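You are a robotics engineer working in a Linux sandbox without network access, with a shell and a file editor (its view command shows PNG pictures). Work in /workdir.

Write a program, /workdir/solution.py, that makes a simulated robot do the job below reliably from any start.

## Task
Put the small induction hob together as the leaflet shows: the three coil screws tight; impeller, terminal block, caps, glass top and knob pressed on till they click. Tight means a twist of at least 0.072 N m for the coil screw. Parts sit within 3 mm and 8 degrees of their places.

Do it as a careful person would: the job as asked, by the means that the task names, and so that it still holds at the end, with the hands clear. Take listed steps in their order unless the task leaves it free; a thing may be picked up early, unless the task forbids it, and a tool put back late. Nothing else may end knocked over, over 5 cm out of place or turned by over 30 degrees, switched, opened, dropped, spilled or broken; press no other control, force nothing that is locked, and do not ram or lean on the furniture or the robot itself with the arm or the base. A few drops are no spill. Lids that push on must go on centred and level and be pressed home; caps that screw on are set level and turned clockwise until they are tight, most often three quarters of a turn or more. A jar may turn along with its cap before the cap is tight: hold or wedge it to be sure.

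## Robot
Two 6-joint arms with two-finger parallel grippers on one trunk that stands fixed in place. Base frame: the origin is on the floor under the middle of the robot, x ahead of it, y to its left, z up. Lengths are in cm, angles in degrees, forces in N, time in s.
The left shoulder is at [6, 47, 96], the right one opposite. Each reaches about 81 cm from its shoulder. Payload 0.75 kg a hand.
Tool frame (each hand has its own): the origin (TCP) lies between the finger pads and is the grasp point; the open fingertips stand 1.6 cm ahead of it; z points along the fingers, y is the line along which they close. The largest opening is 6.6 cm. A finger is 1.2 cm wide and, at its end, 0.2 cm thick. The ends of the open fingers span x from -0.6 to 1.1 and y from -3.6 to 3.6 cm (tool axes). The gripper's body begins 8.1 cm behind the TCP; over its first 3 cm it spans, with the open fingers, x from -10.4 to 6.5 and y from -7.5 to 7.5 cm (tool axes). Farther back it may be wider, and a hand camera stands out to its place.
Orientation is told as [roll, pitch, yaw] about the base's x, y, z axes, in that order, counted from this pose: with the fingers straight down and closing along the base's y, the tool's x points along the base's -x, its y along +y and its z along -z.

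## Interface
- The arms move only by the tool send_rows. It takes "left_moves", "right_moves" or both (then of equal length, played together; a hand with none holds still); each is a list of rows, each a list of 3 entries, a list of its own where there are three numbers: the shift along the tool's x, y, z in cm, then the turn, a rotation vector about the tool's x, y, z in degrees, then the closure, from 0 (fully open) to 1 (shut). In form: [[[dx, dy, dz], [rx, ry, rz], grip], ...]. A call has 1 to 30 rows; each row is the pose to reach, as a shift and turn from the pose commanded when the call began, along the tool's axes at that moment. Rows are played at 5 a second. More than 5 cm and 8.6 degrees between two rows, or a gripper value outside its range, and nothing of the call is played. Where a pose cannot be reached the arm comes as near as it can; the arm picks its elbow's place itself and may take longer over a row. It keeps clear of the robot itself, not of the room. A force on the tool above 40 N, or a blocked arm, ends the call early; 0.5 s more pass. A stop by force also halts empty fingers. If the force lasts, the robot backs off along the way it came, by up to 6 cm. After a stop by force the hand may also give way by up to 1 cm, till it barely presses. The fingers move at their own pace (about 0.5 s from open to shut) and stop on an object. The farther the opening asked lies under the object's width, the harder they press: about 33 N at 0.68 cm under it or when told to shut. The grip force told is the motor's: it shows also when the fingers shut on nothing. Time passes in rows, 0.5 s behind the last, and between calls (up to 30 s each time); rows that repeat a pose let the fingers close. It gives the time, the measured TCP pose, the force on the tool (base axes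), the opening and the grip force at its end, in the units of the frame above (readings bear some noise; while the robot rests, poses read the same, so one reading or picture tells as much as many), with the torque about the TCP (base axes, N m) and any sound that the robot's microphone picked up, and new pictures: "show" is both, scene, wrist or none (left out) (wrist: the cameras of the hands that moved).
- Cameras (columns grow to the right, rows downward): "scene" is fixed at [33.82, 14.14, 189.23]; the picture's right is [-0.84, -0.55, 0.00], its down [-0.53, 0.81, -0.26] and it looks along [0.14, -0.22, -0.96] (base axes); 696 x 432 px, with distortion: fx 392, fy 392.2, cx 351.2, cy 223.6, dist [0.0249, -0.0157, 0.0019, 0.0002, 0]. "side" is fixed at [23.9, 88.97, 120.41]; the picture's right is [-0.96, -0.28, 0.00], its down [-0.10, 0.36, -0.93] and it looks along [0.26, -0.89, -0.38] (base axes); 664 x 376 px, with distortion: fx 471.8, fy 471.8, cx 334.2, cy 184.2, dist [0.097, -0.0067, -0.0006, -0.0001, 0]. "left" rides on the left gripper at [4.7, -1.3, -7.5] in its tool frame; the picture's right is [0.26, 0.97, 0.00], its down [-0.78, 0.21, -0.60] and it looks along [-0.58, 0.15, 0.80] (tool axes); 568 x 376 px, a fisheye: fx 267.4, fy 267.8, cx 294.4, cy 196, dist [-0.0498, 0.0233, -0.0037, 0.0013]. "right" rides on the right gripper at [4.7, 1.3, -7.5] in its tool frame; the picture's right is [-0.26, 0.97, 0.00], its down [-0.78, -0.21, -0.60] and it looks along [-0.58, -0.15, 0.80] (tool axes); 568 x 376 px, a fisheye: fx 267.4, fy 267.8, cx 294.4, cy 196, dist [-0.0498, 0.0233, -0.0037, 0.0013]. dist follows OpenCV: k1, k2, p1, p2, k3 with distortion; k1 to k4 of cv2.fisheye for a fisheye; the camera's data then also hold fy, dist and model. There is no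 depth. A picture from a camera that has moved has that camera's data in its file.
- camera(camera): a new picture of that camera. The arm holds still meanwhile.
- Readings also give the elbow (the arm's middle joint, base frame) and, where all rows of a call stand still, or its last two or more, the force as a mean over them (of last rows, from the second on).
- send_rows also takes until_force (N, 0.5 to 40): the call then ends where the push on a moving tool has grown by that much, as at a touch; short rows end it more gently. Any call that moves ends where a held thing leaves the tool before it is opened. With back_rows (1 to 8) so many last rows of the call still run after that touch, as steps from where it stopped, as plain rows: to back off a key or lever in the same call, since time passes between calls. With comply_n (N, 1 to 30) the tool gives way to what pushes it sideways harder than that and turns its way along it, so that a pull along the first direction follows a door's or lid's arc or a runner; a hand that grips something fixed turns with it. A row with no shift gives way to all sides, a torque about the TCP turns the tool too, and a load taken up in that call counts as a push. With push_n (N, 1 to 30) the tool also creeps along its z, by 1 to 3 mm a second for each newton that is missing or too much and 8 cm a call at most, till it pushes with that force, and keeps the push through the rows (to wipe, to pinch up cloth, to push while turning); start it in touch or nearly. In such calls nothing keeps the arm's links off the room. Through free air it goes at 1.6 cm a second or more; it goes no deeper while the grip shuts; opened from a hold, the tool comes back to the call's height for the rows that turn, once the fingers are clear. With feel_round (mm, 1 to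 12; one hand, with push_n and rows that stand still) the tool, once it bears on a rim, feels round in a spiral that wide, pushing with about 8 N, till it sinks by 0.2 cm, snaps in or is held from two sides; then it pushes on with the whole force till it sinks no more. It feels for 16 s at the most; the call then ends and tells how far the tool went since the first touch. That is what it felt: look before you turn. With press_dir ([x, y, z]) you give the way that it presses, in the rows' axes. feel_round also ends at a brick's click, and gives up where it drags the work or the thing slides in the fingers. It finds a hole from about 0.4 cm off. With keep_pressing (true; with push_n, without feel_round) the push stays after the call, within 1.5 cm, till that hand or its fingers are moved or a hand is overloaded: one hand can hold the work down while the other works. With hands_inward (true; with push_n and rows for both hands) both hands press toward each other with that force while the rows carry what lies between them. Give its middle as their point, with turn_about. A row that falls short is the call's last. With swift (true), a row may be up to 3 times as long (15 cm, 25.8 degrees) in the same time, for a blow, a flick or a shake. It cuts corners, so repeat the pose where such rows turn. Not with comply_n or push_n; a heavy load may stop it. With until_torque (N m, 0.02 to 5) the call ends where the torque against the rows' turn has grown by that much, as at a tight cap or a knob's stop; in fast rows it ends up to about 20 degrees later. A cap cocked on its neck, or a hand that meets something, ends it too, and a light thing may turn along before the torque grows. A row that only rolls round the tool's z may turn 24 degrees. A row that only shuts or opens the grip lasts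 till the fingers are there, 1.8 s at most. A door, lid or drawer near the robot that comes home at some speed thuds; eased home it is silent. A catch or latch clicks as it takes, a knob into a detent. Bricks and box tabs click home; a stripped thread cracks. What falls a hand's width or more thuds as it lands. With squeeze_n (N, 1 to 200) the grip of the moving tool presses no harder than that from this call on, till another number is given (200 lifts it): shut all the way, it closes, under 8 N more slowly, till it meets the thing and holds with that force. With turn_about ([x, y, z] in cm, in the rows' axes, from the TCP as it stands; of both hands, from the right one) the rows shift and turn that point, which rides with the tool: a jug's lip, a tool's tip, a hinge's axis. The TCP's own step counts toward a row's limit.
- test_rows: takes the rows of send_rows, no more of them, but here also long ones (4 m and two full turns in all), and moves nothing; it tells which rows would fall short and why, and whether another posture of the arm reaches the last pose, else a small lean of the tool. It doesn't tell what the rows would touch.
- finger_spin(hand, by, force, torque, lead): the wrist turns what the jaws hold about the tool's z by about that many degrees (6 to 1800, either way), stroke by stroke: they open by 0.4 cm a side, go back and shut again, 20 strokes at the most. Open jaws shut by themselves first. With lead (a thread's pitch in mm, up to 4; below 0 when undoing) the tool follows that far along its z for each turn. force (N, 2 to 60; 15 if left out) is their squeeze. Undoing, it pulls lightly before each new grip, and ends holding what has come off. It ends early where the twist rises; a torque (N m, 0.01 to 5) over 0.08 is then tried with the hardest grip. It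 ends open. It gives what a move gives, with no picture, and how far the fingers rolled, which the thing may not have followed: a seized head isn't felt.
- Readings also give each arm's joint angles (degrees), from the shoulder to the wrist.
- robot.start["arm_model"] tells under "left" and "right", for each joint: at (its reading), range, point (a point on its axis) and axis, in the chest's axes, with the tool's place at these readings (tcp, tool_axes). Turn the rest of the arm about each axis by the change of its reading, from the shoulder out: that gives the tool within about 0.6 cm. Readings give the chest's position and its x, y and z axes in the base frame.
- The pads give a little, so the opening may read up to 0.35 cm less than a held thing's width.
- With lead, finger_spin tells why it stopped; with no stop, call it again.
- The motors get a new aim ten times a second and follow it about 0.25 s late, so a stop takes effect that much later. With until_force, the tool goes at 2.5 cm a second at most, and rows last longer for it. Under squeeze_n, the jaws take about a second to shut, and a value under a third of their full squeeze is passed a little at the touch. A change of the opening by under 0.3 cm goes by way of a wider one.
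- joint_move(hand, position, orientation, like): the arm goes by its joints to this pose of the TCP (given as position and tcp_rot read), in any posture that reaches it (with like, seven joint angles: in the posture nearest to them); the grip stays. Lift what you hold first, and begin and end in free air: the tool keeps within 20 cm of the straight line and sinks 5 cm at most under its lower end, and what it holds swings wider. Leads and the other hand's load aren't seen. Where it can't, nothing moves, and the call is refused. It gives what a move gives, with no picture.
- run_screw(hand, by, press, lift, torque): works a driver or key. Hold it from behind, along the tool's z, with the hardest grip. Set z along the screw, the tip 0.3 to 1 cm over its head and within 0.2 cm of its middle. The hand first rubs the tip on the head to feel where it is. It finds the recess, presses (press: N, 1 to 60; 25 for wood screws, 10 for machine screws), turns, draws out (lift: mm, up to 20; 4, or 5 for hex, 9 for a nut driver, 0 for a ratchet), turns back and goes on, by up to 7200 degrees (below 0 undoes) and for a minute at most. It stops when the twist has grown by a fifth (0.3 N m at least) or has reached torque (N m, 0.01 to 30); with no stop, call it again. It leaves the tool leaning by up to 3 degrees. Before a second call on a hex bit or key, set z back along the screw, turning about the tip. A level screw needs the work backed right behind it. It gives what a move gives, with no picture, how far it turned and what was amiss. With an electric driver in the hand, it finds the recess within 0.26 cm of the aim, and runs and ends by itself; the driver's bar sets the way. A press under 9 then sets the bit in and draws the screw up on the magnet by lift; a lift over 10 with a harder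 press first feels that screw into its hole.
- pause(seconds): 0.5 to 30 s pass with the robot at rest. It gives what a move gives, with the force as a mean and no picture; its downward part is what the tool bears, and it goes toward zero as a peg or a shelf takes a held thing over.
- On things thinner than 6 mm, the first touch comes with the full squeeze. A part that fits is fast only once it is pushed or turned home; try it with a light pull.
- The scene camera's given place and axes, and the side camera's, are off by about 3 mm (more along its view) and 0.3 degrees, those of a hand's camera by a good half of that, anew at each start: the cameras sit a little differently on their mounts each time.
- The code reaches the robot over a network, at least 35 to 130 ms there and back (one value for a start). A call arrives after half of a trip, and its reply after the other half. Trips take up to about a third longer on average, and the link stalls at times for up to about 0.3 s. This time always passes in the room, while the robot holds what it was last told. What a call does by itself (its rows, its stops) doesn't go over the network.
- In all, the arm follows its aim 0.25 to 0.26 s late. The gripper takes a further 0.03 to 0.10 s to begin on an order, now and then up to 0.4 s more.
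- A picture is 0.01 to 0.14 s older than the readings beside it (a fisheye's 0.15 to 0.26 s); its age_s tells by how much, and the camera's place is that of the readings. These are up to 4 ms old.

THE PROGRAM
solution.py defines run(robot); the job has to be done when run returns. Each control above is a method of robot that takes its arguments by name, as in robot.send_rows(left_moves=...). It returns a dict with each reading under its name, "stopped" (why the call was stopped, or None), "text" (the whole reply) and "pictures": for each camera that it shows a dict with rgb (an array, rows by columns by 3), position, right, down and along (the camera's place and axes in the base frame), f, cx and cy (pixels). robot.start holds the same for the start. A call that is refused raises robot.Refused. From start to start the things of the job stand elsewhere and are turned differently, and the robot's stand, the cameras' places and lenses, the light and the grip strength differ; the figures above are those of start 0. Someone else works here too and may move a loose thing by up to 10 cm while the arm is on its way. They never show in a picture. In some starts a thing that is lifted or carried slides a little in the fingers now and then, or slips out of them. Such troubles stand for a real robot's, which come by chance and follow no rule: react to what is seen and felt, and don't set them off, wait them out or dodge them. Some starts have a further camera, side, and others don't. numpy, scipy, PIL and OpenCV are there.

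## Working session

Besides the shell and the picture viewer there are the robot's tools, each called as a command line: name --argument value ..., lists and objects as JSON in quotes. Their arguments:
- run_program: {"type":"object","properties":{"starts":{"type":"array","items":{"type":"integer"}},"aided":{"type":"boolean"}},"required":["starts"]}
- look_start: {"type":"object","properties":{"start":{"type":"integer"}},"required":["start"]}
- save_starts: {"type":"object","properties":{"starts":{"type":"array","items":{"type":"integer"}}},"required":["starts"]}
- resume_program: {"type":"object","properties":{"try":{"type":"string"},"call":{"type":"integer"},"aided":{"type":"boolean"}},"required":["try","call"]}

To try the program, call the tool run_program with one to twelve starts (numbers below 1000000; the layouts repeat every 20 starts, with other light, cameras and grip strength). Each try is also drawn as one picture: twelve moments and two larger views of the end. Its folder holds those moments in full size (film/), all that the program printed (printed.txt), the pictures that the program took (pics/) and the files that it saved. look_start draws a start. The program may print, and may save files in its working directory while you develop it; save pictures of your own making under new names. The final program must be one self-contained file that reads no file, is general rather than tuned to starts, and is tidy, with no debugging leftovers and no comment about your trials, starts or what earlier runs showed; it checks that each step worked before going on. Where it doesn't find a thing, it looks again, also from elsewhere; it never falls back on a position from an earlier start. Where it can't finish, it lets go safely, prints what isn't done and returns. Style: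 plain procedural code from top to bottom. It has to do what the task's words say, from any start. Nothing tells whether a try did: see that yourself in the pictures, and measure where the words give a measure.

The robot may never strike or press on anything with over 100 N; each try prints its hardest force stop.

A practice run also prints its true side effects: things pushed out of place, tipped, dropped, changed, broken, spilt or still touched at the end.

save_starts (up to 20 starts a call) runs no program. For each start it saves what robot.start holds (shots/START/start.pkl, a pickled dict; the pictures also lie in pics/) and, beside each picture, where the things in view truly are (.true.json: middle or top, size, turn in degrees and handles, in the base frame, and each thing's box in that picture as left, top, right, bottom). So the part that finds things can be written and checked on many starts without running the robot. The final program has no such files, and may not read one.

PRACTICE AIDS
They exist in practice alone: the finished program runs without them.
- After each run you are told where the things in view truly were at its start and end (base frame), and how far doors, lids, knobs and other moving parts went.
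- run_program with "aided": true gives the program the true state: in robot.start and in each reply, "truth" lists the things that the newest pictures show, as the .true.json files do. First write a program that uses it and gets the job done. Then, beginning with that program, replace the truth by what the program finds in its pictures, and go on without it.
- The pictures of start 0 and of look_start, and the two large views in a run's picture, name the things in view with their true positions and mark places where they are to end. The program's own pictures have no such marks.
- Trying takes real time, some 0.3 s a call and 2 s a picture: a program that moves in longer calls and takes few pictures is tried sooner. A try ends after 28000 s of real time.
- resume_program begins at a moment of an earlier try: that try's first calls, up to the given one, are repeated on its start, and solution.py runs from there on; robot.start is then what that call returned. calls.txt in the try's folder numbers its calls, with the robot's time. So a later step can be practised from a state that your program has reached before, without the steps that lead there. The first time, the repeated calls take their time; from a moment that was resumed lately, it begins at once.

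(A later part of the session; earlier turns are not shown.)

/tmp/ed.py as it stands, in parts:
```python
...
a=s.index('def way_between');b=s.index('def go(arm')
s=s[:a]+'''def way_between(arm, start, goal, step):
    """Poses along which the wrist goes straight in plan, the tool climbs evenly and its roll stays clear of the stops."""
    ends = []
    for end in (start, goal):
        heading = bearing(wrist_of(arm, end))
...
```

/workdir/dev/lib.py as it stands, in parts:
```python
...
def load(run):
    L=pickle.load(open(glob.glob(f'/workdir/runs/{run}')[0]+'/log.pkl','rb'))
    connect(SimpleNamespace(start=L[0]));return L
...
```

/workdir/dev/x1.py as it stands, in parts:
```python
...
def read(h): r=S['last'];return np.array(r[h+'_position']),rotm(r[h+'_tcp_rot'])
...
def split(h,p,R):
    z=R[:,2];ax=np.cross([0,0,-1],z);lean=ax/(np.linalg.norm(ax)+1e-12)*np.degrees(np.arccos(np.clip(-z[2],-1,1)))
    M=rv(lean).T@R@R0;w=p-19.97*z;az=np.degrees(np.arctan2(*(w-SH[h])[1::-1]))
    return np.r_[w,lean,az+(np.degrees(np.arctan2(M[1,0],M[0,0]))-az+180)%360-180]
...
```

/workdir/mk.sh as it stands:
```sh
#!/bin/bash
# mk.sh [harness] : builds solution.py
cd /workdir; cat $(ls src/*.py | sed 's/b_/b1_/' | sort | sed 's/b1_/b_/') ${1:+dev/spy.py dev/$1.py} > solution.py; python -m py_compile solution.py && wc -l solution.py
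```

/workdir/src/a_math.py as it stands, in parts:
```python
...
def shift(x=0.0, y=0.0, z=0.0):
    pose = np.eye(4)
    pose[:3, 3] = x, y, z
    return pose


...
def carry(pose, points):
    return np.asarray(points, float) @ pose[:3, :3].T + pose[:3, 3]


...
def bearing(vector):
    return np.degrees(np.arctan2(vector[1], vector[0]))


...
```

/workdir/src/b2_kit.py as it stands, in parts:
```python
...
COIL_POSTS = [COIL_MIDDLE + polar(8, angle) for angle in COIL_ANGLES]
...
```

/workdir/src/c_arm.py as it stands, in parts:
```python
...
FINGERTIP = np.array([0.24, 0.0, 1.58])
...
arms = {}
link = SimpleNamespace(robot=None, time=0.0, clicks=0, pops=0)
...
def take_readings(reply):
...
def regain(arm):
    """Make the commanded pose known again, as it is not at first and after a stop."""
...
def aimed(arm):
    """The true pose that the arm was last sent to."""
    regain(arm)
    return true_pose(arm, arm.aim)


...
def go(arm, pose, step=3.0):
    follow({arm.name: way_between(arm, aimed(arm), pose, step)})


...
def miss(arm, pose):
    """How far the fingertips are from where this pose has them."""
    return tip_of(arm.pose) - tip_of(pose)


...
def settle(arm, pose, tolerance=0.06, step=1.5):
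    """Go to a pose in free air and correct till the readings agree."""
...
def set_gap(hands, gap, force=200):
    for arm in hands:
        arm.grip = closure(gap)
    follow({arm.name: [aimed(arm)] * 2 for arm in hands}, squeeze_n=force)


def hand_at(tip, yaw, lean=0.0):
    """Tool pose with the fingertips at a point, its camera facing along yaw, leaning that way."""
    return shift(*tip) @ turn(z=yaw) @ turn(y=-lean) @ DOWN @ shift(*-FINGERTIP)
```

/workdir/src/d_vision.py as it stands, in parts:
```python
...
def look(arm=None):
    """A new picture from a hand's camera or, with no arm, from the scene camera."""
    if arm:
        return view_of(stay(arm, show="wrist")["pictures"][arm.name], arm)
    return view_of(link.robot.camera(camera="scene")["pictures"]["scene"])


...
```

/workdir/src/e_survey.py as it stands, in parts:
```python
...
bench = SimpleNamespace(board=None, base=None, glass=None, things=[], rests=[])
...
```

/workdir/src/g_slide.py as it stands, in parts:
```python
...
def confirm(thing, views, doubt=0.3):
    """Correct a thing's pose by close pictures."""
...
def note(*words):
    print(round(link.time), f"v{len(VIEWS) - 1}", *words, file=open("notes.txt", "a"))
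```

View /workdir/start0/pics/000_scene.png

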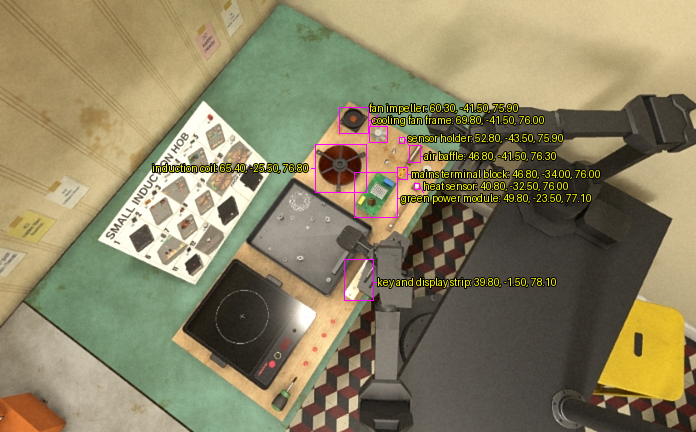

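```bash
cd /workdir && cat runs/030_start18/notes.txt | cut -c1-260; cat runs/030_start18/printed.txt | cut -c1-400 | tail -20
cat > dev/x7.py <<'EOF'
RESUME=None
def main():
    set_gap(list(arms.values()),0)
    print([(a.gap,a.grip_force) for a in arms.values()])
EOF
./mk.sh x7
```

```text
1242 v0 confirm base 0.75 [-0.01 -0.01 -0.01 -0.03 -0.03 -0.01]
1248 v0 down 0.4 [ 0.   -0.03  0.26] [-1.6 -2.6  1.3]
1249 v0 down 0.2 [0.04 0.   0.25] [-1.3 -2.5  2.1]
1250 v0 down 0.05 [0.07 0.05 0.22] [-0.8 -2.1  2. ]
1252 v0 down -0.1 [0.04 0.03 0.04] [-0.8 -1.   5. ]
1254 v0 0.05 stopped in row 3 (right hand): the torque grew by the amount asked; the commande -96.4 [0.04 0.03 0.04] [-2.8 -2.6  1.7] -0.01 0.72 [-180.0]
1255 v0 0.07 stopped in row 3 (right hand): the torque grew by the amount asked; the commande -96.1 [0.04 0.03 0.04] [-3.6 -1.9 -0.1] -0.02 0.72 [-180.0]
1256 v0 0.09 stopped in row 3 (right hand): the torque grew by the amount asked; the commande -94.7 [0.03 0.03 0.04] [-2.4 -2.8  0.9] -0.06 0.72 [-180.0]
1260 v0 0.11 stopped in row 12 (right hand): the torque grew by the amount asked; the command -63.6 [-0.04  0.08  0.02] [-0.6 -0.9 -1.3] -0.05 0.72 [180.0]
1264 v0 0.14 None -28.3 [-0.01  0.09  0.02] [-3.6 -4.3 -2.7] 0.03 0.75 [179.0]
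1268 v0 0.18 None 7.8 [0.04 0.01 0.04] [-7.5 -7.2 -4.6] -0.01 0.75 [178.0]
1271 v0 0.24 None 43.2 [ 0.18 -0.05  0.01] [7.4 5.6 5. ] 0.09 0.75 [178.0]
1279 v1 confirm base 0.74 [-0.09  0.11 -0.01 -0.12 -0.02  0.23]
1283 v1 down 0.4 [-0.08 -0.07  0.29] [-5.8 -5.1  0.9]
1284 v1 down 0.2 [-0.02 -0.08  0.19] [0.7 0.6 2. ]
1285 v1 down 0.05 [-0.02 -0.06  0.08] [-1.  -1.4  1.4]
1286 v1 down -0.1 [ 0.03 -0.01  0.05] [0.9 1.4 1.7]
1296 v1 [-0.18  0.03  0.07] [-4.94 -4.73 -0.42] [44.37 59.29 40.77  1.17 81.08 92.76]
  [13] stopped in row 3 (right hand): the torque grew by the amount asked; the commanded pose is now the measured one
  [14] stopped in row 3 (right hand): the torque grew by the amount asked; the commanded pose is now the measured one
  [15] stopped in row 3 (right hand): the torque grew by the amount asked; the commanded pose is now the measured one
  [16] stopped in row 12 (right hand): the torque grew by the amount asked; the commanded pose is now the measured one
  [31] fingers rolled: 180.0 | strokes: 2
1547 solution.py
```

```bash
cd /workdir && python - <<'EOF'
import pickle,re,glob
for f in sorted(glob.glob('shots/*/start.pkl'),key=lambda f:int(f.split('/')[1]))[:3]:
    d=pickle.load(open(f,'rb'));print(f,d.keys());
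print(d['text'][:1500])
print(len(glob.glob('shots/*')))
EOF
```

```text
shots/0/start.pkl dict_keys(['stopped', 'text', 'time', 'left_position', 'left_tcp_rot', 'left_ft_force', 'left_wrist_torque', 'left_finger_gap', 'left_gripper_force', 'left_joint angles', 'left_elbow', 'right_position', 'right_tcp_rot', 'right_ft_force', 'right_wrist_torque', 'right_finger_gap', 'right_gripper_force', 'right_joint angles', 'right_elbow', 'chest position', 'chest axes', 'pictures', 'arm_model'])
shots/1/start.pkl dict_keys(['stopped', 'text', 'time', 'left_position', 'left_tcp_rot', 'left_ft_force', 'left_wrist_torque', 'left_finger_gap', 'left_gripper_force', 'left_joint angles', 'left_elbow', 'right_position', 'right_tcp_rot', 'right_ft_force', 'right_wrist_torque', 'right_finger_gap', 'right_gripper_force', 'right_joint angles', 'right_elbow', 'chest position', 'chest axes', 'pictures', 'arm_model'])
shots/2/start.pkl dict_keys(['stopped', 'text', 'time', 'left_position', 'left_tcp_rot', 'left_ft_force', 'left_wrist_torque', 'left_finger_gap', 'left_gripper_force', 'left_joint angles', 'left_elbow', 'right_position', 'right_tcp_rot', 'right_ft_force', 'right_wrist_torque', 'right_finger_gap', 'right_gripper_force', 'right_joint angles', 'right_elbow', 'chest position', 'chest axes', 'pictures', 'arm_model'])
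time: 0.0
left_position: [28.77, 1.15, 104.75]
left_tcp_rot: [0.9, 0.4, -0.3]
left_ft_force: [0.8, -0.8, -0.3]
left_wrist_torque: [-0.01, 0.01, 0.01]
left_finger_gap: 6.59
left_gripper_force: 0.0
left_joint angles: [63.6, 36.6, 0.0, 37.5, 0.1, 106.9, 63.2]
left_elbow: [16.11, 26.72, 116.5]
right_position: [32.89, -33.04, 108.96]
right_tcp_rot: [-0.4, 0.7, 0.1]
right_ft_force: [-0.2, -0.1, -0.3]
right_wrist_torque: [-0.01, 0.0, -0.03]
right_finger_gap: 6.59
right_gripper_force: 0.0
right_joint angles: [27.4, -10.0, 0.0, 95.5, 0.0, 95.3, 27.3]
right_elbow: [6.61, -46.69, 126.6]
chest position: [0.0, -0.0, 96.0]
chest axes: [[1.0, 0.0, 0.0], [0.0, 1.0, 0.0], [0.0, 0.0, 1.0]]
20
```

run_program --starts '[1,2,3,4,5,6,7,8,9,11,12,17]' --aided true

```text
start 1: the program ran to its end; ended at 3 s after 3 calls; force stops 0; side effects: none; picture: runs/031_start1/film.png
truly, at the start (base frame, cm): cooling fan frame middle [69.8, -41.5, 76.0], turned -90.0 degrees; green power module middle [49.8, -23.5, 77.1], turned -90.0 degrees; key and display strip middle [39.8, -1.5, 78.1], turned -90.0 degrees; touch key spring middle [52.8, -34.5, 76.0], turned -90.0 degrees; touch key spring middle [52.8, -39.0, 76.0], turned -90.0 degrees; air baffle middle [46.8, -41.5, 76.3], turned -90.0 degrees; induction coil middle [65.4, -25.5, 76.8], turned -90.0 degrees; sensor holder middle [52.8, -43.5, 75.9], turned -90.0 degrees; heat sensor middle [40.8, -32.5, 76.0], turned -90.0 degrees; fan impeller middle [60.3, -41.5, 75.9], turned -90.0 degrees; red retaining cap middle [39.8, 15.0, 75.8], turned -90.0 degrees; red retaining cap middle [39.8, 19.4, 75.8], turned -90.0 degrees; red retaining cap middle [39.8, 23.8, 75.8], turned -90.0 degrees; red retaining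 cap middle [39.8, 28.2, 75.8], turned -90.0 degrees; mains terminal block middle [46.8, -34.0, 76.0], turned -90.0 degrees; coil screw middle [40.8, -17.5, 75.8], turned -90.0 degrees
truly, at the end (base frame, cm): cooling fan frame middle [69.8, -41.5, 76.0], turned -90.0 degrees; green power module middle [49.8, -23.5, 77.1], turned -90.0 degrees; key and display strip middle [39.8, -1.5, 78.1], turned -90.0 degrees; touch key spring middle [52.8, -34.5, 76.0], turned -90.0 degrees; touch key spring middle [52.8, -39.0, 76.0], turned -90.0 degrees; air baffle middle [46.8, -41.5, 76.3], turned -90.0 degrees; induction coil middle [65.4, -25.5, 76.8], turned -90.0 degrees; sensor holder middle [52.8, -43.5, 75.9], turned -90.0 degrees; heat sensor middle [40.8, -32.5, 76.0], turned -90.0 degrees; fan impeller middle [60.3, -41.5, 75.9], turned -90.0 degrees; red retaining cap middle [39.8, 15.0, 75.8], turned -90.0 degrees; red retaining cap middle [39.8, 19.4, 75.8], turned -90.0 degrees; red retaining cap middle [39.8, 23.8, 75.8], turned -90.0 degrees; red retaining cap middle [39.8, 28.2, 75.8], turned -90.0 degrees; mains terminal block middle [46.8, -34.0, 76.0], turned -90.0 degrees; coil screw middle [40.8, -17.5, 75.8], turned -90.0 degrees
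[(0.0, 21.7), (0.0, 21.4)]

start 2: the program ran to its end; ended at 3 s after 3 calls; force stops 0; side effects: none; picture: runs/031_start2/film.png
truly, at the start (base frame, cm): cooling fan frame middle [69.8, -41.5, 76.0], turned -90.0 degrees; green power module middle [49.8, -23.5, 77.1], turned -90.0 degrees; key and display strip middle [39.8, -1.5, 78.1], turned -90.0 degrees; touch key spring middle [52.8, -34.5, 76.0], turned -90.0 degrees; touch key spring middle [52.8, -39.0, 76.0], turned -90.0 degrees; air baffle middle [46.8, -41.5, 76.3], turned -90.0 degrees; induction coil middle [65.4, -25.5, 76.8], turned -90.0 degrees; sensor holder middle [52.8, -43.5, 75.9], turned -90.0 degrees; heat sensor middle [40.8, -32.5, 76.0], turned -90.0 degrees; fan impeller middle [60.3, -41.5, 75.9], turned -90.0 degrees; red retaining cap middle [39.8, 15.0, 75.8], turned -90.0 degrees; red retaining cap middle [39.8, 19.4, 75.8], turned -90.0 degrees; red retaining cap middle [39.8, 23.8, 75.8], turned -90.0 degrees; red retaining cap middle [39.8, 28.2, 75.8], turned -90.0 degrees; mains terminal block middle [46.8, -34.0, 76.0], turned -90.0 degrees; coil screw middle [40.8, -25.5, 75.8], turned -90.0 degrees
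truly, at the end (base frame, cm): cooling fan frame middle [69.8, -41.5, 76.0], turned -90.0 degrees; green power module middle [49.8, -23.5, 77.1], turned -90.0 degrees; key and display strip middle [39.8, -1.5, 78.1], turned -90.0 degrees; touch key spring middle [52.8, -34.5, 76.0], turned -90.0 degrees; touch key spring middle [52.8, -39.0, 76.0], turned -90.0 degrees; air baffle middle [46.8, -41.5, 76.3], turned -90.0 degrees; induction coil middle [65.4, -25.5, 76.8], turned -90.0 degrees; sensor holder middle [52.8, -43.5, 75.9], turned -90.0 degrees; heat sensor middle [40.8, -32.5, 76.0], turned -90.0 degrees; fan impeller middle [60.3, -41.5, 75.9], turned -90.0 degrees; red retaining cap middle [39.8, 15.0, 75.8], turned -90.0 degrees; red retaining cap middle [39.8, 19.4, 75.8], turned -90.0 degrees; red retaining cap middle [39.8, 23.8, 75.8], turned -90.0 degrees; red retaining cap middle [39.8, 28.2, 75.8], turned -90.0 degrees; mains terminal block middle [46.8, -34.0, 76.0], turned -90.0 degrees; coil screw middle [40.8, -25.5, 75.8], turned -90.0 degrees
[(0.0, 25.5), (0.0, 26.0)]

start 3: the program ran to its end; ended at 3 s after 3 calls; force stops 0; side effects: none; picture: runs/031_start3/film.png
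truly, at the start (base frame, cm): cooling fan frame middle [69.8, -41.5, 76.0], turned -90.0 degrees; green power module middle [49.8, -23.5, 77.1], turned -90.0 degrees; key and display strip middle [39.8, -1.5, 78.1], turned -90.0 degrees; touch key spring middle [52.8, -34.5, 76.0], turned -90.0 degrees; touch key spring middle [52.8, -39.0, 76.0], turned -90.0 degrees; air baffle middle [46.8, -41.5, 76.3], turned -90.0 degrees; induction coil middle [65.4, -25.5, 76.8], turned -90.0 degrees; sensor holder middle [52.8, -43.5, 75.9], turned -90.0 degrees; heat sensor middle [40.8, -32.5, 76.0], turned -90.0 degrees; fan impeller middle [60.3, -41.5, 75.9], turned -90.0 degrees; red retaining cap middle [39.8, 15.0, 75.8], turned -90.0 degrees; red retaining cap middle [39.8, 19.4, 75.8], turned -90.0 degrees; red retaining cap middle [39.8, 23.8, 75.8], turned -90.0 degrees; red retaining cap middle [39.8, 28.2, 75.8], turned -90.0 degrees; mains terminal block middle [46.8, -34.0, 76.0], turned -90.0 degrees; coil screw middle [40.8, -17.5, 75.8], turned -90.0 degrees
truly, at the end (base frame, cm): cooling fan frame middle [69.8, -41.5, 76.0], turned -90.0 degrees; green power module middle [49.8, -23.5, 77.1], turned -90.0 degrees; key and display strip middle [39.8, -1.5, 78.1], turned -90.0 degrees; touch key spring middle [52.8, -34.5, 76.0], turned -90.0 degrees; touch key spring middle [52.8, -39.0, 76.0], turned -90.0 degrees; air baffle middle [46.8, -41.5, 76.3], turned -90.0 degrees; induction coil middle [65.4, -25.5, 76.8], turned -90.0 degrees; sensor holder middle [52.8, -43.5, 75.9], turned -90.0 degrees; heat sensor middle [40.8, -32.5, 76.0], turned -90.0 degrees; fan impeller middle [60.3, -41.5, 75.9], turned -90.0 degrees; red retaining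 cap middle [39.8, 15.0, 75.8], turned -90.0 degrees; red retaining cap middle [39.8, 19.4, 75.8], turned -90.0 degrees; red retaining cap middle [39.8, 23.8, 75.8], turned -90.0 degrees; red retaining cap middle [39.8, 28.2, 75.8], turned -90.0 degrees; mains terminal block middle [46.8, -34.0, 76.0], turned -90.0 degrees; coil screw middle [40.8, -17.5, 75.8], turned -90.0 degrees
[(0.0, 18.1), (0.0, 19.3)]

start 4: the program ran to its end; ended at 3 s after 3 calls; force stops 0; side effects: none; picture: runs/031_start4/film.png
truly, at the start (base frame, cm): cooling fan frame middle [69.8, -41.5, 76.0], turned -90.0 degrees; green power module middle [49.8, -23.5, 77.1], turned -90.0 degrees; key and display strip middle [39.8, -1.5, 78.1], turned -90.0 degrees; touch key spring middle [52.8, -34.5, 76.0], turned -90.0 degrees; touch key spring middle [52.8, -39.0, 76.0], turned -90.0 degrees; air baffle middle [46.8, -41.5, 76.3], turned -90.0 degrees; induction coil middle [65.4, -25.5, 76.8], turned -90.0 degrees; sensor holder middle [52.8, -43.5, 75.9], turned -90.0 degrees; heat sensor middle [40.8, -32.5, 76.0], turned -90.0 degrees; fan impeller middle [60.3, -41.5, 75.9], turned -90.0 degrees; red retaining cap middle [39.8, 15.0, 75.8], turned -90.0 degrees; red retaining cap middle [39.8, 19.4, 75.8], turned -90.0 degrees; red retaining cap middle [39.8, 23.8, 75.8], turned -90.0 degrees; red retaining cap middle [39.8, 28.2, 75.8], turned -90.0 degrees; mains terminal block middle [46.8, -34.0, 76.0], turned -90.0 degrees; coil screw middle [40.8, -25.5, 75.8], turned -90.0 degrees
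truly, at the end (base frame, cm): cooling fan frame middle [69.8, -41.5, 76.0], turned -90.0 degrees; green power module middle [49.8, -23.5, 77.1], turned -90.0 degrees; key and display strip middle [39.8, -1.5, 78.1], turned -90.0 degrees; air baffle middle [46.8, -41.5, 76.3], turned -90.0 degrees; induction coil middle [65.4, -25.5, 76.8], turned -90.0 degrees; sensor holder middle [52.8, -43.5, 75.9], turned -90.0 degrees; heat sensor middle [40.8, -32.5, 76.0], turned -90.0 degrees; fan impeller middle [60.3, -41.5, 75.9], turned -90.0 degrees; red retaining cap middle [39.8, 15.0, 75.8], turned -90.0 degrees; red retaining cap middle [39.8, 19.4, 75.8], turned -90.0 degrees; red retaining cap middle [39.8, 23.8, 75.8], turned -90.0 degrees; red retaining cap middle [39.8, 28.2, 75.8], turned -90.0 degrees; mains terminal block middle [46.8, -34.0, 76.0], turned -90.0 degrees; coil screw middle [40.8, -25.5, 75.8], turned -90.0 degrees; glass hob top middle [59.0, 27.5, 76.5], turned -90.0 degrees; power knob middle [40.8, -39.0, 76.0], turned -90.0 degrees
[(0.0, 24.8), (0.0, 25.2)]

start 5: the program ran to its end; ended at 3 s after 3 calls; force stops 0; side effects: none; picture: runs/031_start5/film.png
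truly, at the start (base frame, cm): cooling fan frame middle [69.8, -41.5, 76.0], turned -90.0 degrees; green power module middle [49.8, -23.5, 77.1], turned -90.0 degrees; key and display strip middle [39.8, -1.5, 78.1], turned -90.0 degrees; touch key spring middle [52.8, -34.5, 76.0], turned -90.0 degrees; touch key spring middle [52.8, -39.0, 76.0], turned -90.0 degrees; air baffle middle [46.8, -41.5, 76.3], turned -90.0 degrees; induction coil middle [65.4, -25.5, 76.8], turned -90.0 degrees; sensor holder middle [52.8, -43.5, 75.9], turned -90.0 degrees; heat sensor middle [40.8, -32.5, 76.0], turned -90.0 degrees; fan impeller middle [60.3, -41.5, 75.9], turned -90.0 degrees; red retaining cap middle [39.8, 15.0, 75.8], turned -90.0 degrees; red retaining cap middle [39.8, 19.4, 75.8], turned -90.0 degrees; red retaining cap middle [39.8, 23.8, 75.8], turned -90.0 degrees; red retaining cap middle [39.8, 28.2, 75.8], turned -90.0 degrees; mains terminal block middle [46.8, -34.0, 76.0], turned -90.0 degrees; coil screw middle [40.8, -17.5, 75.8], turned -90.0 degrees
truly, at the end (base frame, cm): cooling fan frame middle [69.8, -41.5, 76.0], turned -90.0 degrees; green power module middle [49.8, -23.5, 77.1], turned -90.0 degrees; key and display strip middle [39.8, -1.5, 78.1], turned -90.0 degrees; touch key spring middle [52.8, -34.5, 76.0], turned -90.0 degrees; touch key spring middle [52.8, -39.0, 76.0], turned -90.0 degrees; air baffle middle [46.8, -41.5, 76.3], turned -90.0 degrees; induction coil middle [65.4, -25.5, 76.8], turned -90.0 degrees; sensor holder middle [52.8, -43.5, 75.9], turned -90.0 degrees; heat sensor middle [40.8, -32.5, 76.0], turned -90.0 degrees; fan impeller middle [60.3, -41.5, 75.9], turned -90.0 degrees; red retaining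 cap middle [39.8, 15.0, 75.8], turned -90.0 degrees; red retaining cap middle [39.8, 19.4, 75.8], turned -90.0 degrees; red retaining cap middle [39.8, 23.8, 75.8], turned -90.0 degrees; red retaining cap middle [39.8, 28.2, 75.8], turned -90.0 degrees; mains terminal block middle [46.8, -34.0, 76.0], turned -90.0 degrees; coil screw middle [40.8, -17.5, 75.8], turned -90.0 degrees
[(0.0, 25.8), (0.0, 23.3)]

start 6: the program ran to its end; ended at 3 s after 3 calls; force stops 0; side effects: none; picture: runs/031_start6/film.png
truly, at the start (base frame, cm): cooling fan frame middle [69.8, -41.5, 76.0], turned -90.0 degrees; green power module middle [49.8, -23.5, 77.1], turned -90.0 degrees; key and display strip middle [39.8, -1.5, 78.1], turned -90.0 degrees; touch key spring middle [52.8, -34.5, 76.0], turned -90.0 degrees; touch key spring middle [52.8, -39.0, 76.0], turned -90.0 degrees; air baffle middle [46.8, -41.5, 76.3], turned -90.0 degrees; induction coil middle [65.4, -25.5, 76.8], turned -90.0 degrees; sensor holder middle [52.8, -43.5, 75.9], turned -90.0 degrees; heat sensor middle [40.8, -32.5, 76.0], turned -90.0 degrees; fan impeller middle [60.3, -41.5, 75.9], turned -90.0 degrees; red retaining cap middle [39.8, 15.0, 75.8], turned -90.0 degrees; red retaining cap middle [39.8, 19.4, 75.8], turned -90.0 degrees; red retaining cap middle [39.8, 23.8, 75.8], turned -90.0 degrees; red retaining cap middle [39.8, 28.2, 75.8], turned -90.0 degrees; mains terminal block middle [46.8, -34.0, 76.0], turned -90.0 degrees; coil screw middle [40.8, -21.5, 75.8], turned -90.0 degrees
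truly, at the end (base frame, cm): cooling fan frame middle [69.8, -41.5, 76.0], turned -90.0 degrees; green power module middle [49.8, -23.5, 77.1], turned -90.0 degrees; key and display strip middle [39.8, -1.5, 78.1], turned -90.0 degrees; touch key spring middle [52.8, -34.5, 76.0], turned -90.0 degrees; touch key spring middle [52.8, -39.0, 76.0], turned -90.0 degrees; air baffle middle [46.8, -41.5, 76.3], turned -90.0 degrees; induction coil middle [65.4, -25.5, 76.8], turned -90.0 degrees; sensor holder middle [52.8, -43.5, 75.9], turned -90.0 degrees; heat sensor middle [40.8, -32.5, 76.0], turned -90.0 degrees; fan impeller middle [60.3, -41.5, 75.9], turned -90.0 degrees; red retaining cap middle [39.8, 15.0, 75.8], turned -90.0 degrees; red retaining cap middle [39.8, 19.4, 75.8], turned -90.0 degrees; red retaining cap middle [39.8, 23.8, 75.8], turned -90.0 degrees; red retaining cap middle [39.8, 28.2, 75.8], turned -90.0 degrees; mains terminal block middle [46.8, -34.0, 76.0], turned -90.0 degrees; coil screw middle [40.8, -21.5, 75.8], turned -90.0 degrees
[(0.0, 14.3), (0.0, 15.0)]

start 7: the program ran to its end; ended at 3 s after 3 calls; force stops 0; side effects: none; picture: runs/031_start7/film.png
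truly, at the start (base frame, cm): cooling fan frame middle [69.8, -41.5, 76.0], turned -90.0 degrees; green power module middle [49.8, -23.5, 77.1], turned -90.0 degrees; key and display strip middle [39.8, -1.5, 78.1], turned -90.0 degrees; touch key spring middle [52.8, -34.5, 76.0], turned -90.0 degrees; touch key spring middle [52.8, -39.0, 76.0], turned -90.0 degrees; air baffle middle [46.8, -41.5, 76.3], turned -90.0 degrees; induction coil middle [65.4, -25.5, 76.8], turned -90.0 degrees; sensor holder middle [52.8, -43.5, 75.9], turned -90.0 degrees; heat sensor middle [40.8, -32.5, 76.0], turned -90.0 degrees; fan impeller middle [60.3, -41.5, 75.9], turned -90.0 degrees; red retaining cap middle [39.8, 15.0, 75.8], turned -90.0 degrees; red retaining cap middle [39.8, 19.4, 75.8], turned -90.0 degrees; red retaining cap middle [39.8, 23.8, 75.8], turned -90.0 degrees; red retaining cap middle [39.8, 28.2, 75.8], turned -90.0 degrees; mains terminal block middle [46.8, -34.0, 76.0], turned -90.0 degrees; coil screw middle [40.8, -17.5, 75.8], turned -90.0 degrees
truly, at the end (base frame, cm): cooling fan frame middle [69.8, -41.5, 76.0], turned -90.0 degrees; green power module middle [49.8, -23.5, 77.1], turned -90.0 degrees; key and display strip middle [39.8, -1.5, 78.1], turned -90.0 degrees; touch key spring middle [52.8, -34.5, 76.0], turned -90.0 degrees; touch key spring middle [52.8, -39.0, 76.0], turned -90.0 degrees; air baffle middle [46.8, -41.5, 76.3], turned -90.0 degrees; induction coil middle [65.4, -25.5, 76.8], turned -90.0 degrees; sensor holder middle [52.8, -43.5, 75.9], turned -90.0 degrees; heat sensor middle [40.8, -32.5, 76.0], turned -90.0 degrees; fan impeller middle [60.3, -41.5, 75.9], turned -90.0 degrees; red retaining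 cap middle [39.8, 15.0, 75.8], turned -90.0 degrees; red retaining cap middle [39.8, 19.4, 75.8], turned -90.0 degrees; red retaining cap middle [39.8, 23.8, 75.8], turned -90.0 degrees; red retaining cap middle [39.8, 28.2, 75.8], turned -90.0 degrees; mains terminal block middle [46.8, -34.0, 76.0], turned -90.0 degrees; coil screw middle [40.8, -17.5, 75.8], turned -90.0 degrees
[(0.0, 17.1), (0.0, 16.9)]

start 8: the program ran to its end; ended at 3 s after 3 calls; force stops 0; side effects: none; picture: runs/031_start8/film.png
truly, at the start (base frame, cm): cooling fan frame middle [69.8, -41.5, 76.0], turned -90.0 degrees; green power module middle [49.8, -23.5, 77.1], turned -90.0 degrees; key and display strip middle [39.8, -1.5, 78.1], turned -90.0 degrees; touch key spring middle [52.8, -34.5, 76.0], turned -90.0 degrees; touch key spring middle [52.8, -39.0, 76.0], turned -90.0 degrees; air baffle middle [46.8, -41.5, 76.3], turned -90.0 degrees; induction coil middle [65.4, -25.5, 76.8], turned -90.0 degrees; sensor holder middle [52.8, -43.5, 75.9], turned -90.0 degrees; heat sensor middle [40.8, -32.5, 76.0], turned -90.0 degrees; fan impeller middle [60.3, -41.5, 75.9], turned -90.0 degrees; red retaining cap middle [39.8, 15.0, 75.8], turned -90.0 degrees; red retaining cap middle [39.8, 19.4, 75.8], turned -90.0 degrees; red retaining cap middle [39.8, 23.8, 75.8], turned -90.0 degrees; red retaining cap middle [39.8, 28.2, 75.8], turned -90.0 degrees; mains terminal block middle [46.8, -34.0, 76.0], turned -90.0 degrees; coil screw middle [40.8, -17.5, 75.8], turned -90.0 degrees
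truly, at the end (base frame, cm): cooling fan frame middle [69.8, -41.5, 76.0], turned -90.0 degrees; green power module middle [49.8, -23.5, 77.1], turned -90.0 degrees; key and display strip middle [39.8, -1.5, 78.1], turned -90.0 degrees; touch key spring middle [52.8, -34.5, 76.0], turned -90.0 degrees; touch key spring middle [52.8, -39.0, 76.0], turned -90.0 degrees; air baffle middle [46.8, -41.5, 76.3], turned -90.0 degrees; induction coil middle [65.4, -25.5, 76.8], turned -90.0 degrees; sensor holder middle [52.8, -43.5, 75.9], turned -90.0 degrees; heat sensor middle [40.8, -32.5, 76.0], turned -90.0 degrees; fan impeller middle [60.3, -41.5, 75.9], turned -90.0 degrees; red retaining cap middle [39.8, 15.0, 75.8], turned -90.0 degrees; red retaining cap middle [39.8, 19.4, 75.8], turned -90.0 degrees; red retaining cap middle [39.8, 23.8, 75.8], turned -90.0 degrees; red retaining cap middle [39.8, 28.2, 75.8], turned -90.0 degrees; mains terminal block middle [46.8, -34.0, 76.0], turned -90.0 degrees; coil screw middle [40.8, -17.5, 75.8], turned -90.0 degrees
[(0.0, 21.5), (0.0, 21.2)]

start 9: the program ran to its end; ended at 3 s after 3 calls; force stops 0; side effects: none; picture: runs/031_start9/film.png
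truly, at the start (base frame, cm): cooling fan frame middle [69.8, -41.5, 76.0], turned -90.0 degrees; green power module middle [49.8, -23.5, 77.1], turned -90.0 degrees; key and display strip middle [39.8, -1.5, 78.1], turned -90.0 degrees; touch key spring middle [52.8, -34.5, 76.0], turned -90.0 degrees; touch key spring middle [52.8, -39.0, 76.0], turned -90.0 degrees; air baffle middle [46.8, -41.5, 76.3], turned -90.0 degrees; induction coil middle [65.4, -25.5, 76.8], turned -90.0 degrees; sensor holder middle [52.8, -43.5, 75.9], turned -90.0 degrees; heat sensor middle [40.8, -32.5, 76.0], turned -90.0 degrees; fan impeller middle [60.3, -41.5, 75.9], turned -90.0 degrees; red retaining cap middle [39.8, 15.0, 75.8], turned -90.0 degrees; red retaining cap middle [39.8, 19.4, 75.8], turned -90.0 degrees; red retaining cap middle [39.8, 23.8, 75.8], turned -90.0 degrees; red retaining cap middle [39.8, 28.2, 75.8], turned -90.0 degrees; mains terminal block middle [46.8, -34.0, 76.0], turned -90.0 degrees; coil screw middle [40.8, -17.5, 75.8], turned -90.0 degrees
truly, at the end (base frame, cm): cooling fan frame middle [69.8, -41.5, 76.0], turned -90.0 degrees; green power module middle [49.8, -23.5, 77.1], turned -90.0 degrees; key and display strip middle [39.8, -1.5, 78.1], turned -90.0 degrees; touch key spring middle [52.8, -34.5, 76.0], turned -90.0 degrees; touch key spring middle [52.8, -39.0, 76.0], turned -90.0 degrees; air baffle middle [46.8, -41.5, 76.3], turned -90.0 degrees; induction coil middle [65.4, -25.5, 76.8], turned -90.0 degrees; sensor holder middle [52.8, -43.5, 75.9], turned -90.0 degrees; heat sensor middle [40.8, -32.5, 76.0], turned -90.0 degrees; fan impeller middle [60.3, -41.5, 75.9], turned -90.0 degrees; red retaining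 cap middle [39.8, 15.0, 75.8], turned -90.0 degrees; red retaining cap middle [39.8, 19.4, 75.8], turned -90.0 degrees; red retaining cap middle [39.8, 23.8, 75.8], turned -90.0 degrees; red retaining cap middle [39.8, 28.2, 75.8], turned -90.0 degrees; mains terminal block middle [46.8, -34.0, 76.0], turned -90.0 degrees; coil screw middle [40.8, -17.5, 75.8], turned -90.0 degrees
[(0.0, 20.3), (0.0, 20.3)]

start 11: the program ran to its end; ended at 4 s after 3 calls; force stops 0; side effects: none; picture: runs/031_start11/film.png
truly, at the start (base frame, cm): cooling fan frame middle [69.8, -41.5, 76.0], turned -90.0 degrees; green power module middle [49.8, -23.5, 77.1], turned -90.0 degrees; key and display strip middle [39.8, -1.5, 78.1], turned -90.0 degrees; touch key spring middle [52.8, -34.5, 76.0], turned -90.0 degrees; touch key spring middle [52.8, -39.0, 76.0], turned -90.0 degrees; air baffle middle [46.8, -41.5, 76.3], turned -90.0 degrees; induction coil middle [65.4, -25.5, 76.8], turned -90.0 degrees; sensor holder middle [52.8, -43.5, 75.9], turned -90.0 degrees; heat sensor middle [40.8, -32.5, 76.0], turned -90.0 degrees; fan impeller middle [60.3, -41.5, 75.9], turned -90.0 degrees; red retaining cap middle [39.8, 15.0, 75.8], turned -90.0 degrees; red retaining cap middle [39.8, 19.4, 75.8], turned -90.0 degrees; red retaining cap middle [39.8, 23.8, 75.8], turned -90.0 degrees; red retaining cap middle [39.8, 28.2, 75.8], turned -90.0 degrees; mains terminal block middle [46.8, -34.0, 76.0], turned -90.0 degrees; coil screw middle [40.8, -17.5, 75.8], turned -90.0 degrees
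truly, at the end (base frame, cm): cooling fan frame middle [69.8, -41.5, 76.0], turned -90.0 degrees; green power module middle [49.8, -23.5, 77.1], turned -90.0 degrees; key and display strip middle [39.8, -1.5, 78.1], turned -90.0 degrees; touch key spring middle [52.8, -34.5, 76.0], turned -90.0 degrees; touch key spring middle [52.8, -39.0, 76.0], turned -90.0 degrees; air baffle middle [46.8, -41.5, 76.3], turned -90.0 degrees; induction coil middle [65.4, -25.5, 76.8], turned -90.0 degrees; sensor holder middle [52.8, -43.5, 75.9], turned -90.0 degrees; heat sensor middle [40.8, -32.5, 76.0], turned -90.0 degrees; fan impeller middle [60.3, -41.5, 75.9], turned -90.0 degrees; red retaining cap middle [39.8, 15.0, 75.8], turned -90.0 degrees; red retaining cap middle [39.8, 19.4, 75.8], turned -90.0 degrees; red retaining cap middle [39.8, 23.8, 75.8], turned -90.0 degrees; red retaining cap middle [39.8, 28.2, 75.8], turned -90.0 degrees; mains terminal block middle [46.8, -34.0, 76.0], turned -90.0 degrees; coil screw middle [40.8, -17.5, 75.8], turned -90.0 degrees
[(0.0, 26.0), (0.0, 23.6)]

start 12: the program ran to its end; ended at 3 s after 3 calls; force stops 0; side effects: none; picture: runs/031_start12/film.png
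truly, at the start (base frame, cm): cooling fan frame middle [69.8, -41.5, 76.0], turned -90.0 degrees; green power module middle [49.8, -23.5, 77.1], turned -90.0 degrees; key and display strip middle [39.8, -1.5, 78.1], turned -90.0 degrees; touch key spring middle [52.8, -34.5, 76.0], turned -90.0 degrees; touch key spring middle [52.8, -39.0, 76.0], turned -90.0 degrees; air baffle middle [46.8, -41.5, 76.3], turned -90.0 degrees; induction coil middle [65.4, -25.5, 76.8], turned -90.0 degrees; sensor holder middle [52.8, -43.5, 75.9], turned -90.0 degrees; heat sensor middle [40.8, -32.5, 76.0], turned -90.0 degrees; fan impeller middle [60.3, -41.5, 75.9], turned -90.0 degrees; red retaining cap middle [39.8, 15.0, 75.8], turned -90.0 degrees; red retaining cap middle [39.8, 19.4, 75.8], turned -90.0 degrees; red retaining cap middle [39.8, 23.8, 75.8], turned -90.0 degrees; red retaining cap middle [39.8, 28.2, 75.8], turned -90.0 degrees; mains terminal block middle [46.8, -34.0, 76.0], turned -90.0 degrees; coil screw middle [40.8, -17.5, 75.8], turned -90.0 degrees
truly, at the end (base frame, cm): cooling fan frame middle [69.8, -41.5, 76.0], turned -90.0 degrees; green power module middle [49.8, -23.5, 77.1], turned -90.0 degrees; key and display strip middle [39.8, -1.5, 78.1], turned -90.0 degrees; touch key spring middle [52.8, -34.5, 76.0], turned -90.0 degrees; touch key spring middle [52.8, -39.0, 76.0], turned -90.0 degrees; air baffle middle [46.8, -41.5, 76.3], turned -90.0 degrees; induction coil middle [65.4, -25.5, 76.8], turned -90.0 degrees; sensor holder middle [52.8, -43.5, 75.9], turned -90.0 degrees; heat sensor middle [40.8, -32.5, 76.0], turned -90.0 degrees; fan impeller middle [60.3, -41.5, 75.9], turned -90.0 degrees; red retaining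 cap middle [39.8, 15.0, 75.8], turned -90.0 degrees; red retaining cap middle [39.8, 19.4, 75.8], turned -90.0 degrees; red retaining cap middle [39.8, 23.8, 75.8], turned -90.0 degrees; red retaining cap middle [39.8, 28.2, 75.8], turned -90.0 degrees; mains terminal block middle [46.8, -34.0, 76.0], turned -90.0 degrees; coil screw middle [40.8, -17.5, 75.8], turned -90.0 degrees
[(0.0, 26.1), (0.0, 25.7)]

start 17: the program ran to its end; ended at 3 s after 3 calls; force stops 0; side effects: none; picture: runs/031_start17/film.png
truly, at the start (base frame, cm): cooling fan frame middle [69.8, -41.5, 76.0], turned -90.0 degrees; green power module middle [49.8, -23.5, 77.1], turned -90.0 degrees; key and display strip middle [39.8, -1.5, 78.1], turned -90.0 degrees; touch key spring middle [52.8, -34.5, 76.0], turned -90.0 degrees; touch key spring middle [52.8, -39.0, 76.0], turned -90.0 degrees; air baffle middle [46.8, -41.5, 76.3], turned -90.0 degrees; induction coil middle [65.4, -25.5, 76.8], turned -90.0 degrees; sensor holder middle [52.8, -43.5, 75.9], turned -90.0 degrees; heat sensor middle [40.8, -32.5, 76.0], turned -90.0 degrees; fan impeller middle [60.3, -41.5, 75.9], turned -90.0 degrees; red retaining cap middle [39.8, 15.0, 75.8], turned -90.0 degrees; red retaining cap middle [39.8, 19.4, 75.8], turned -90.0 degrees; red retaining cap middle [39.8, 23.8, 75.8], turned -90.0 degrees; red retaining cap middle [39.8, 28.2, 75.8], turned -90.0 degrees; mains terminal block middle [46.8, -34.0, 76.0], turned -90.0 degrees; coil screw middle [40.8, -17.5, 75.8], turned -90.0 degrees
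truly, at the end (base frame, cm): cooling fan frame middle [69.8, -41.5, 76.0], turned -90.0 degrees; green power module middle [49.8, -23.5, 77.1], turned -90.0 degrees; key and display strip middle [39.8, -1.5, 78.1], turned -90.0 degrees; touch key spring middle [52.8, -34.5, 76.0], turned -90.0 degrees; touch key spring middle [52.8, -39.0, 76.0], turned -90.0 degrees; air baffle middle [46.8, -41.5, 76.3], turned -90.0 degrees; induction coil middle [65.4, -25.5, 76.8], turned -90.0 degrees; sensor holder middle [52.8, -43.5, 75.9], turned -90.0 degrees; heat sensor middle [40.8, -32.5, 76.0], turned -90.0 degrees; fan impeller middle [60.3, -41.5, 75.9], turned -90.0 degrees; red retaining cap middle [39.8, 15.0, 75.8], turned -90.0 degrees; red retaining cap middle [39.8, 19.4, 75.8], turned -90.0 degrees; red retaining cap middle [39.8, 23.8, 75.8], turned -90.0 degrees; red retaining cap middle [39.8, 28.2, 75.8], turned -90.0 degrees; mains terminal block middle [46.8, -34.0, 76.0], turned -90.0 degrees; coil screw middle [40.8, -17.5, 75.8], turned -90.0 degrees
[(0.0, 17.5), (0.0, 17.7)]
```

```bash
cd /workdir
cat > dev/x5.py <<'EOF'
RESUME='/workdir/runs/029_start18/state_tight.pkl'
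def main():
    a=arms['right'];b=bench.base;post=COIL_POSTS[1];R=link.robot
    head=bearing(carry(b.pose,(*post,0))-a.shoulder)
    P=lambda z,r: hand_at(carry(b.pose,(*post,4+z)),head+r)@shift(FINGERTIP[0])
    def down(r):
        go(a,P(1.5,r));v=look(a);confirm(b,[v],.1)
        settle(a,P(.8,r),.07)
        for z in (.4,.2,.05,-.1,-.2):
            go(a,P(z,r),.3)
            if miss(a,P(0,r))[2]<.07: break
        note('down',miss(a,P(0,r)))
    def roll(t,by,per=3,**kw):
        n=int(abs(by)/per)
        r=R.send_rows(right_moves=[[[0,0,0],[0,0,by*(i+1)/n],a.grip] for i in range(n)],**kw);take_readings(r)
        note(t,r['stopped'] and r['stopped'][:18],round(a.q[5],1),(a.pose-P(0,0))[:3,3],r['right_wrist_torque'][2],a.gap,a.grip_force,[t['yaw'] for t in r.get('truth',[]) if t['name']=='coil screw' and t['centre'][2]>77])
        return r['stopped']
    def up(): a.command=None;regain(a);set_gap([a],1.4);go(a,shift(z=1.5)@aimed(a),1)
    go(a,P(1.5,60))
    for th in (.02,.02,.04,.06,.08): roll(f'free {th}',15,until_torque=th)
    for th in (.02,.04,.06,.08,.1): roll('back',-9);roll(f'free rev {th}',15,until_torque=th)
    a.command=None
    down(50);set_gap([a],0);roll('undo',-90,6,show='wrist')
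    for f,by in ((3,90),(6,30),(9,30),(12,30),(16,30),(20,30),(26,30),(200,30)):
        roll(f'squeeze {f}',by,squeeze_n=f,show='wrist')
    for f in (10,18,200):
        up();down(120);set_gap([a],0,f)
        for th in (.02,.04,.06,.08,.1,.12,.14,.17,.2):
            roll('b',-3)
            if not roll(f'F {f} th {th}',18,until_torque=th): break
    up();look(a)
EOF
./mk.sh x5
```

```text
1574 solution.py
```

resume_program --try "029_start18" --call 782 --aided true

```text
start 18: the program ran to its end; ended at 1361 s after 86 calls; force stops 0; side effects: none; picture: runs/032_start18/film.png
truly, at the start (base frame, cm): cooling fan frame middle [69.8, -41.5, 76.0], turned -90.0 degrees; green power module middle [49.8, -23.5, 77.1], turned -90.0 degrees; key and display strip middle [39.8, -1.5, 78.1], turned -90.0 degrees; touch key spring middle [52.8, -34.5, 76.0], turned -90.0 degrees; touch key spring middle [52.8, -39.0, 76.0], turned -90.0 degrees; air baffle middle [46.8, -41.5, 76.3], turned -90.0 degrees; induction coil middle [65.4, -25.5, 76.8], turned -90.0 degrees; sensor holder middle [52.8, -43.5, 75.9], turned -90.0 degrees; heat sensor middle [40.8, -32.5, 76.0], turned -90.0 degrees; fan impeller middle [60.3, -41.5, 75.9], turned -90.0 degrees; red retaining cap middle [39.8, 15.0, 75.8], turned -90.0 degrees; red retaining cap middle [39.8, 19.4, 75.8], turned -90.0 degrees; red retaining cap middle [39.8, 23.8, 75.8], turned -90.0 degrees; red retaining cap middle [39.8, 28.2, 75.8], turned -90.0 degrees; mains terminal block middle [46.8, -34.0, 76.0], turned -90.0 degrees; coil screw middle [40.8, -17.5, 75.8], turned -90.0 degrees
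truly, at the end (base frame, cm): cooling fan frame middle [61.7, 4.9, 77.2], turned 1.0 degrees; green power module middle [50.4, 0.6, 77.6], turned 1.0 degrees; key and display strip middle [54.5, -16.2, 81.1], turned 1.0 degrees; touch key spring middle [49.1, -16.3, 80.2], turned -59.0 degrees; touch key spring middle [51.7, -16.3, 80.2], turned -76.0 degrees; air baffle middle [61.7, -1.8, 77.5], turned 1.0 degrees; induction coil middle [54.2, -0.9, 79.4], turned 1.0 degrees; sensor holder middle [52.8, -43.5, 75.9], turned -90.0 degrees; heat sensor middle [40.8, -32.5, 76.0], turned -90.0 degrees; fan impeller middle [61.6, 4.9, 77.9], turned 136.0 degrees; red retaining cap middle [62.2, -16.1, 80.1], turned -33.0 degrees; red retaining cap middle [44.8, -2.2, 77.5], turned -45.0 degrees; red retaining cap middle [46.8, -16.4, 80.1], turned -5.0 degrees; mains terminal block middle [47.1, 7.6, 77.3], turned 1.0 degrees; coil screw middle [47.4, -6.1, 79.0], turned -126.0 degrees; glass hob top middle [59.0, 36.4, 76.5], turned -89.0 degrees
  [28] stopped in row 11 (right hand): the held thing left the tool; the commanded pose is now the measured one
  [30] stopped in row 3 (right hand): the held thing left the tool; the commanded pose is now the measured one
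```

```bash
cd /workdir; cut -c1-150 runs/032_start18/notes.txt | grep -v ' b None'
```

```text
1242 v-1 free 0.02 None -42.6 [0.04 0.01 1.38] 0.01 1.45 0.1 [-180.0]
1244 v-1 free 0.02 None -27.7 [-0.03 -0.01  1.01] 0.02 1.45 0.1 [-180.0]
1246 v-1 free 0.04 None -12.3 [0.02 0.02 1.29] 0.05 1.45 0.1 [-180.0]
1247 v-1 free 0.06 None 2.4 [-0.    0.02  1.18] -0.03 1.45 0.1 [-180.0]
1249 v-1 free 0.08 None 17.6 [-0.01  0.03  1.11] 0.0 1.45 0.1 [-180.0]
1250 v-1 back None 8.8 [-0.03 -0.05  0.88] 0.01 1.45 0.2 [-180.0]
1252 v-1 free rev 0.02 None 23.5 [-0.04 -0.04  0.89] 0.02 1.45 0.1 [-180.0]
1253 v-1 back None 15.0 [-0.04 -0.04  0.89] -0.02 1.45 0.0 [-180.0]
1255 v-1 free rev 0.04 None 29.4 [-0.01  0.01  1.08] 0.02 1.45 0.2 [-180.0]
1256 v-1 back None 21.2 [-0.01  0.02  1.07] 0.0 1.45 0.0 [-180.0]
1258 v-1 free rev 0.06 None 35.5 [-0.07 -0.05  1.12] 0.02 1.45 0.0 [-180.0]
1259 v-1 back None 27.1 [-0.07 -0.04  1.13] -0.01 1.45 0.1 [-180.0]
1260 v-1 free rev 0.08 None 41.4 [0.02 0.07 1.39] -0.01 1.45 0.0 [-180.0]
1262 v-1 back None 33.1 [-0.02  0.02  1.02] 0.0 1.45 0.0 [-180.0]
1263 v-1 free rev 0.1 None 47.4 [-0.    0.05  1.2 ] 0.0 1.45 0.0 [-180.0]
1268 v0 confirm base 0.74 [ 0.02 -0.04 -0.    0.07  0.01 -0.18]
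1274 v0 down [-0.   -0.11  0.05]
1279 v0 undo None -136.6 [ 0.27 -0.02  0.04] -0.04 0.67 32.9 [-159.0]
1281 v0 squeeze 3 stopped in row 11  -109.7 [ 0.45 -0.28 -0.01] -0.03 0.38 22.5 [-159.0]
1284 v0 squeeze 6 None -80.6 [ 0.47 -0.51 -0.01] 0.06 0.23 5.4 [-158.0]
1285 v0 squeeze 9 stopped in row 3 ( -77.9 [ 0.58 -0.47  0.02] -0.03 0.0 25.4 []
1288 v0 squeeze 12 None -48.4 [ 0.6  -0.52  0.08] -0.03 0.0 25.7 []
1290 v0 squeeze 16 None -18.5 [ 0.66 -0.56  0.1 ] 0.0 0.0 25.6 []
1293 v0 squeeze 20 None 11.4 [ 0.84 -0.7   0.02] 0.01 0.0 25.7 [-152.0]
1295 v0 squeeze 26 None 41.5 [ 0.62 -0.64  0.13] -0.02 0.0 25.6 [-152.0]
1298 v0 squeeze 200 None 71.6 [ 0.93 -0.88  0.03] 0.03 0.0 25.8 [-152.0]
1309 v1 confirm base 0.68 [-0.    0.05 -0.04  0.    0.    0.08]
1318 v1 down [-0.01 -0.04  0.07]
1322 v1 F 10 th 0.02 None -102.6 [0.02 0.02 0.05] 0.01 0.75 22.4 [-98.0]
1328 v2 confirm base 0.69 [-0.04  0.    0.03  0.01  0.04 -0.03]
1335 v2 down [-0.09 -0.08 -0.02]
1339 v2 F 18 th 0.02 None -102.2 [-0.08  0.02  0.  ] 0.0 0.75 25.4 [-113.0]
1345 v3 confirm base 0.69 [-0.08  0.01 -0.    0.    0.03  0.11]
1352 v3 down [-0.14 -0.12  0.01]
1357 v3 F 200 th 0.02 None -102.3 [-0.12  0.05  0.02] 0.01 0.75 32.9 [-126.0]
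```

```bash
cd /workdir && python - <<'EOF'
s=open('dev/x5.py').read()
s=s[:s.index("    go(a,P(1.5,60))")]+'''    a.command=None
    for g in (.62,.52,.42):
        down(90);set_gap([a],g)
        for k in range(3 if g>.6 else 2): roll(f'g {g}',24,3,show='wrist')
        for th in (.03,.05,.06,.07,.08):
            if not roll(f'   th {th}',9,1,until_torque=th,show='wrist'): break
        up()
    down(90);set_gap([a],.42)
    for k in range(3): roll('fast',20,20,show='wrist')
    up();down(0);set_gap([a],0)
    for k in range(3): roll('undo',-24,6,show='wrist')
    up();down(90);set_gap([a],0)
    for th in (.02,.02,.02,.02,.03,.04,.05,.06,.07,.08,.09,.1,.11,.12,.13):
        roll(f'th {th}',20,1,until_torque=th,show='wrist')
    up();down(90);set_gap([a],0)
    for k in range(3): roll('fast',20,20,show='wrist')
    up();look(a)
'''
open('dev/x5.py','w').write(s)
EOF
./mk.sh x5; tail -2 runs/032_start18/calls.txt
```

```text
1578 solution.py
867 1360.4 s send_rows
868 1361.2 s send_rows
```

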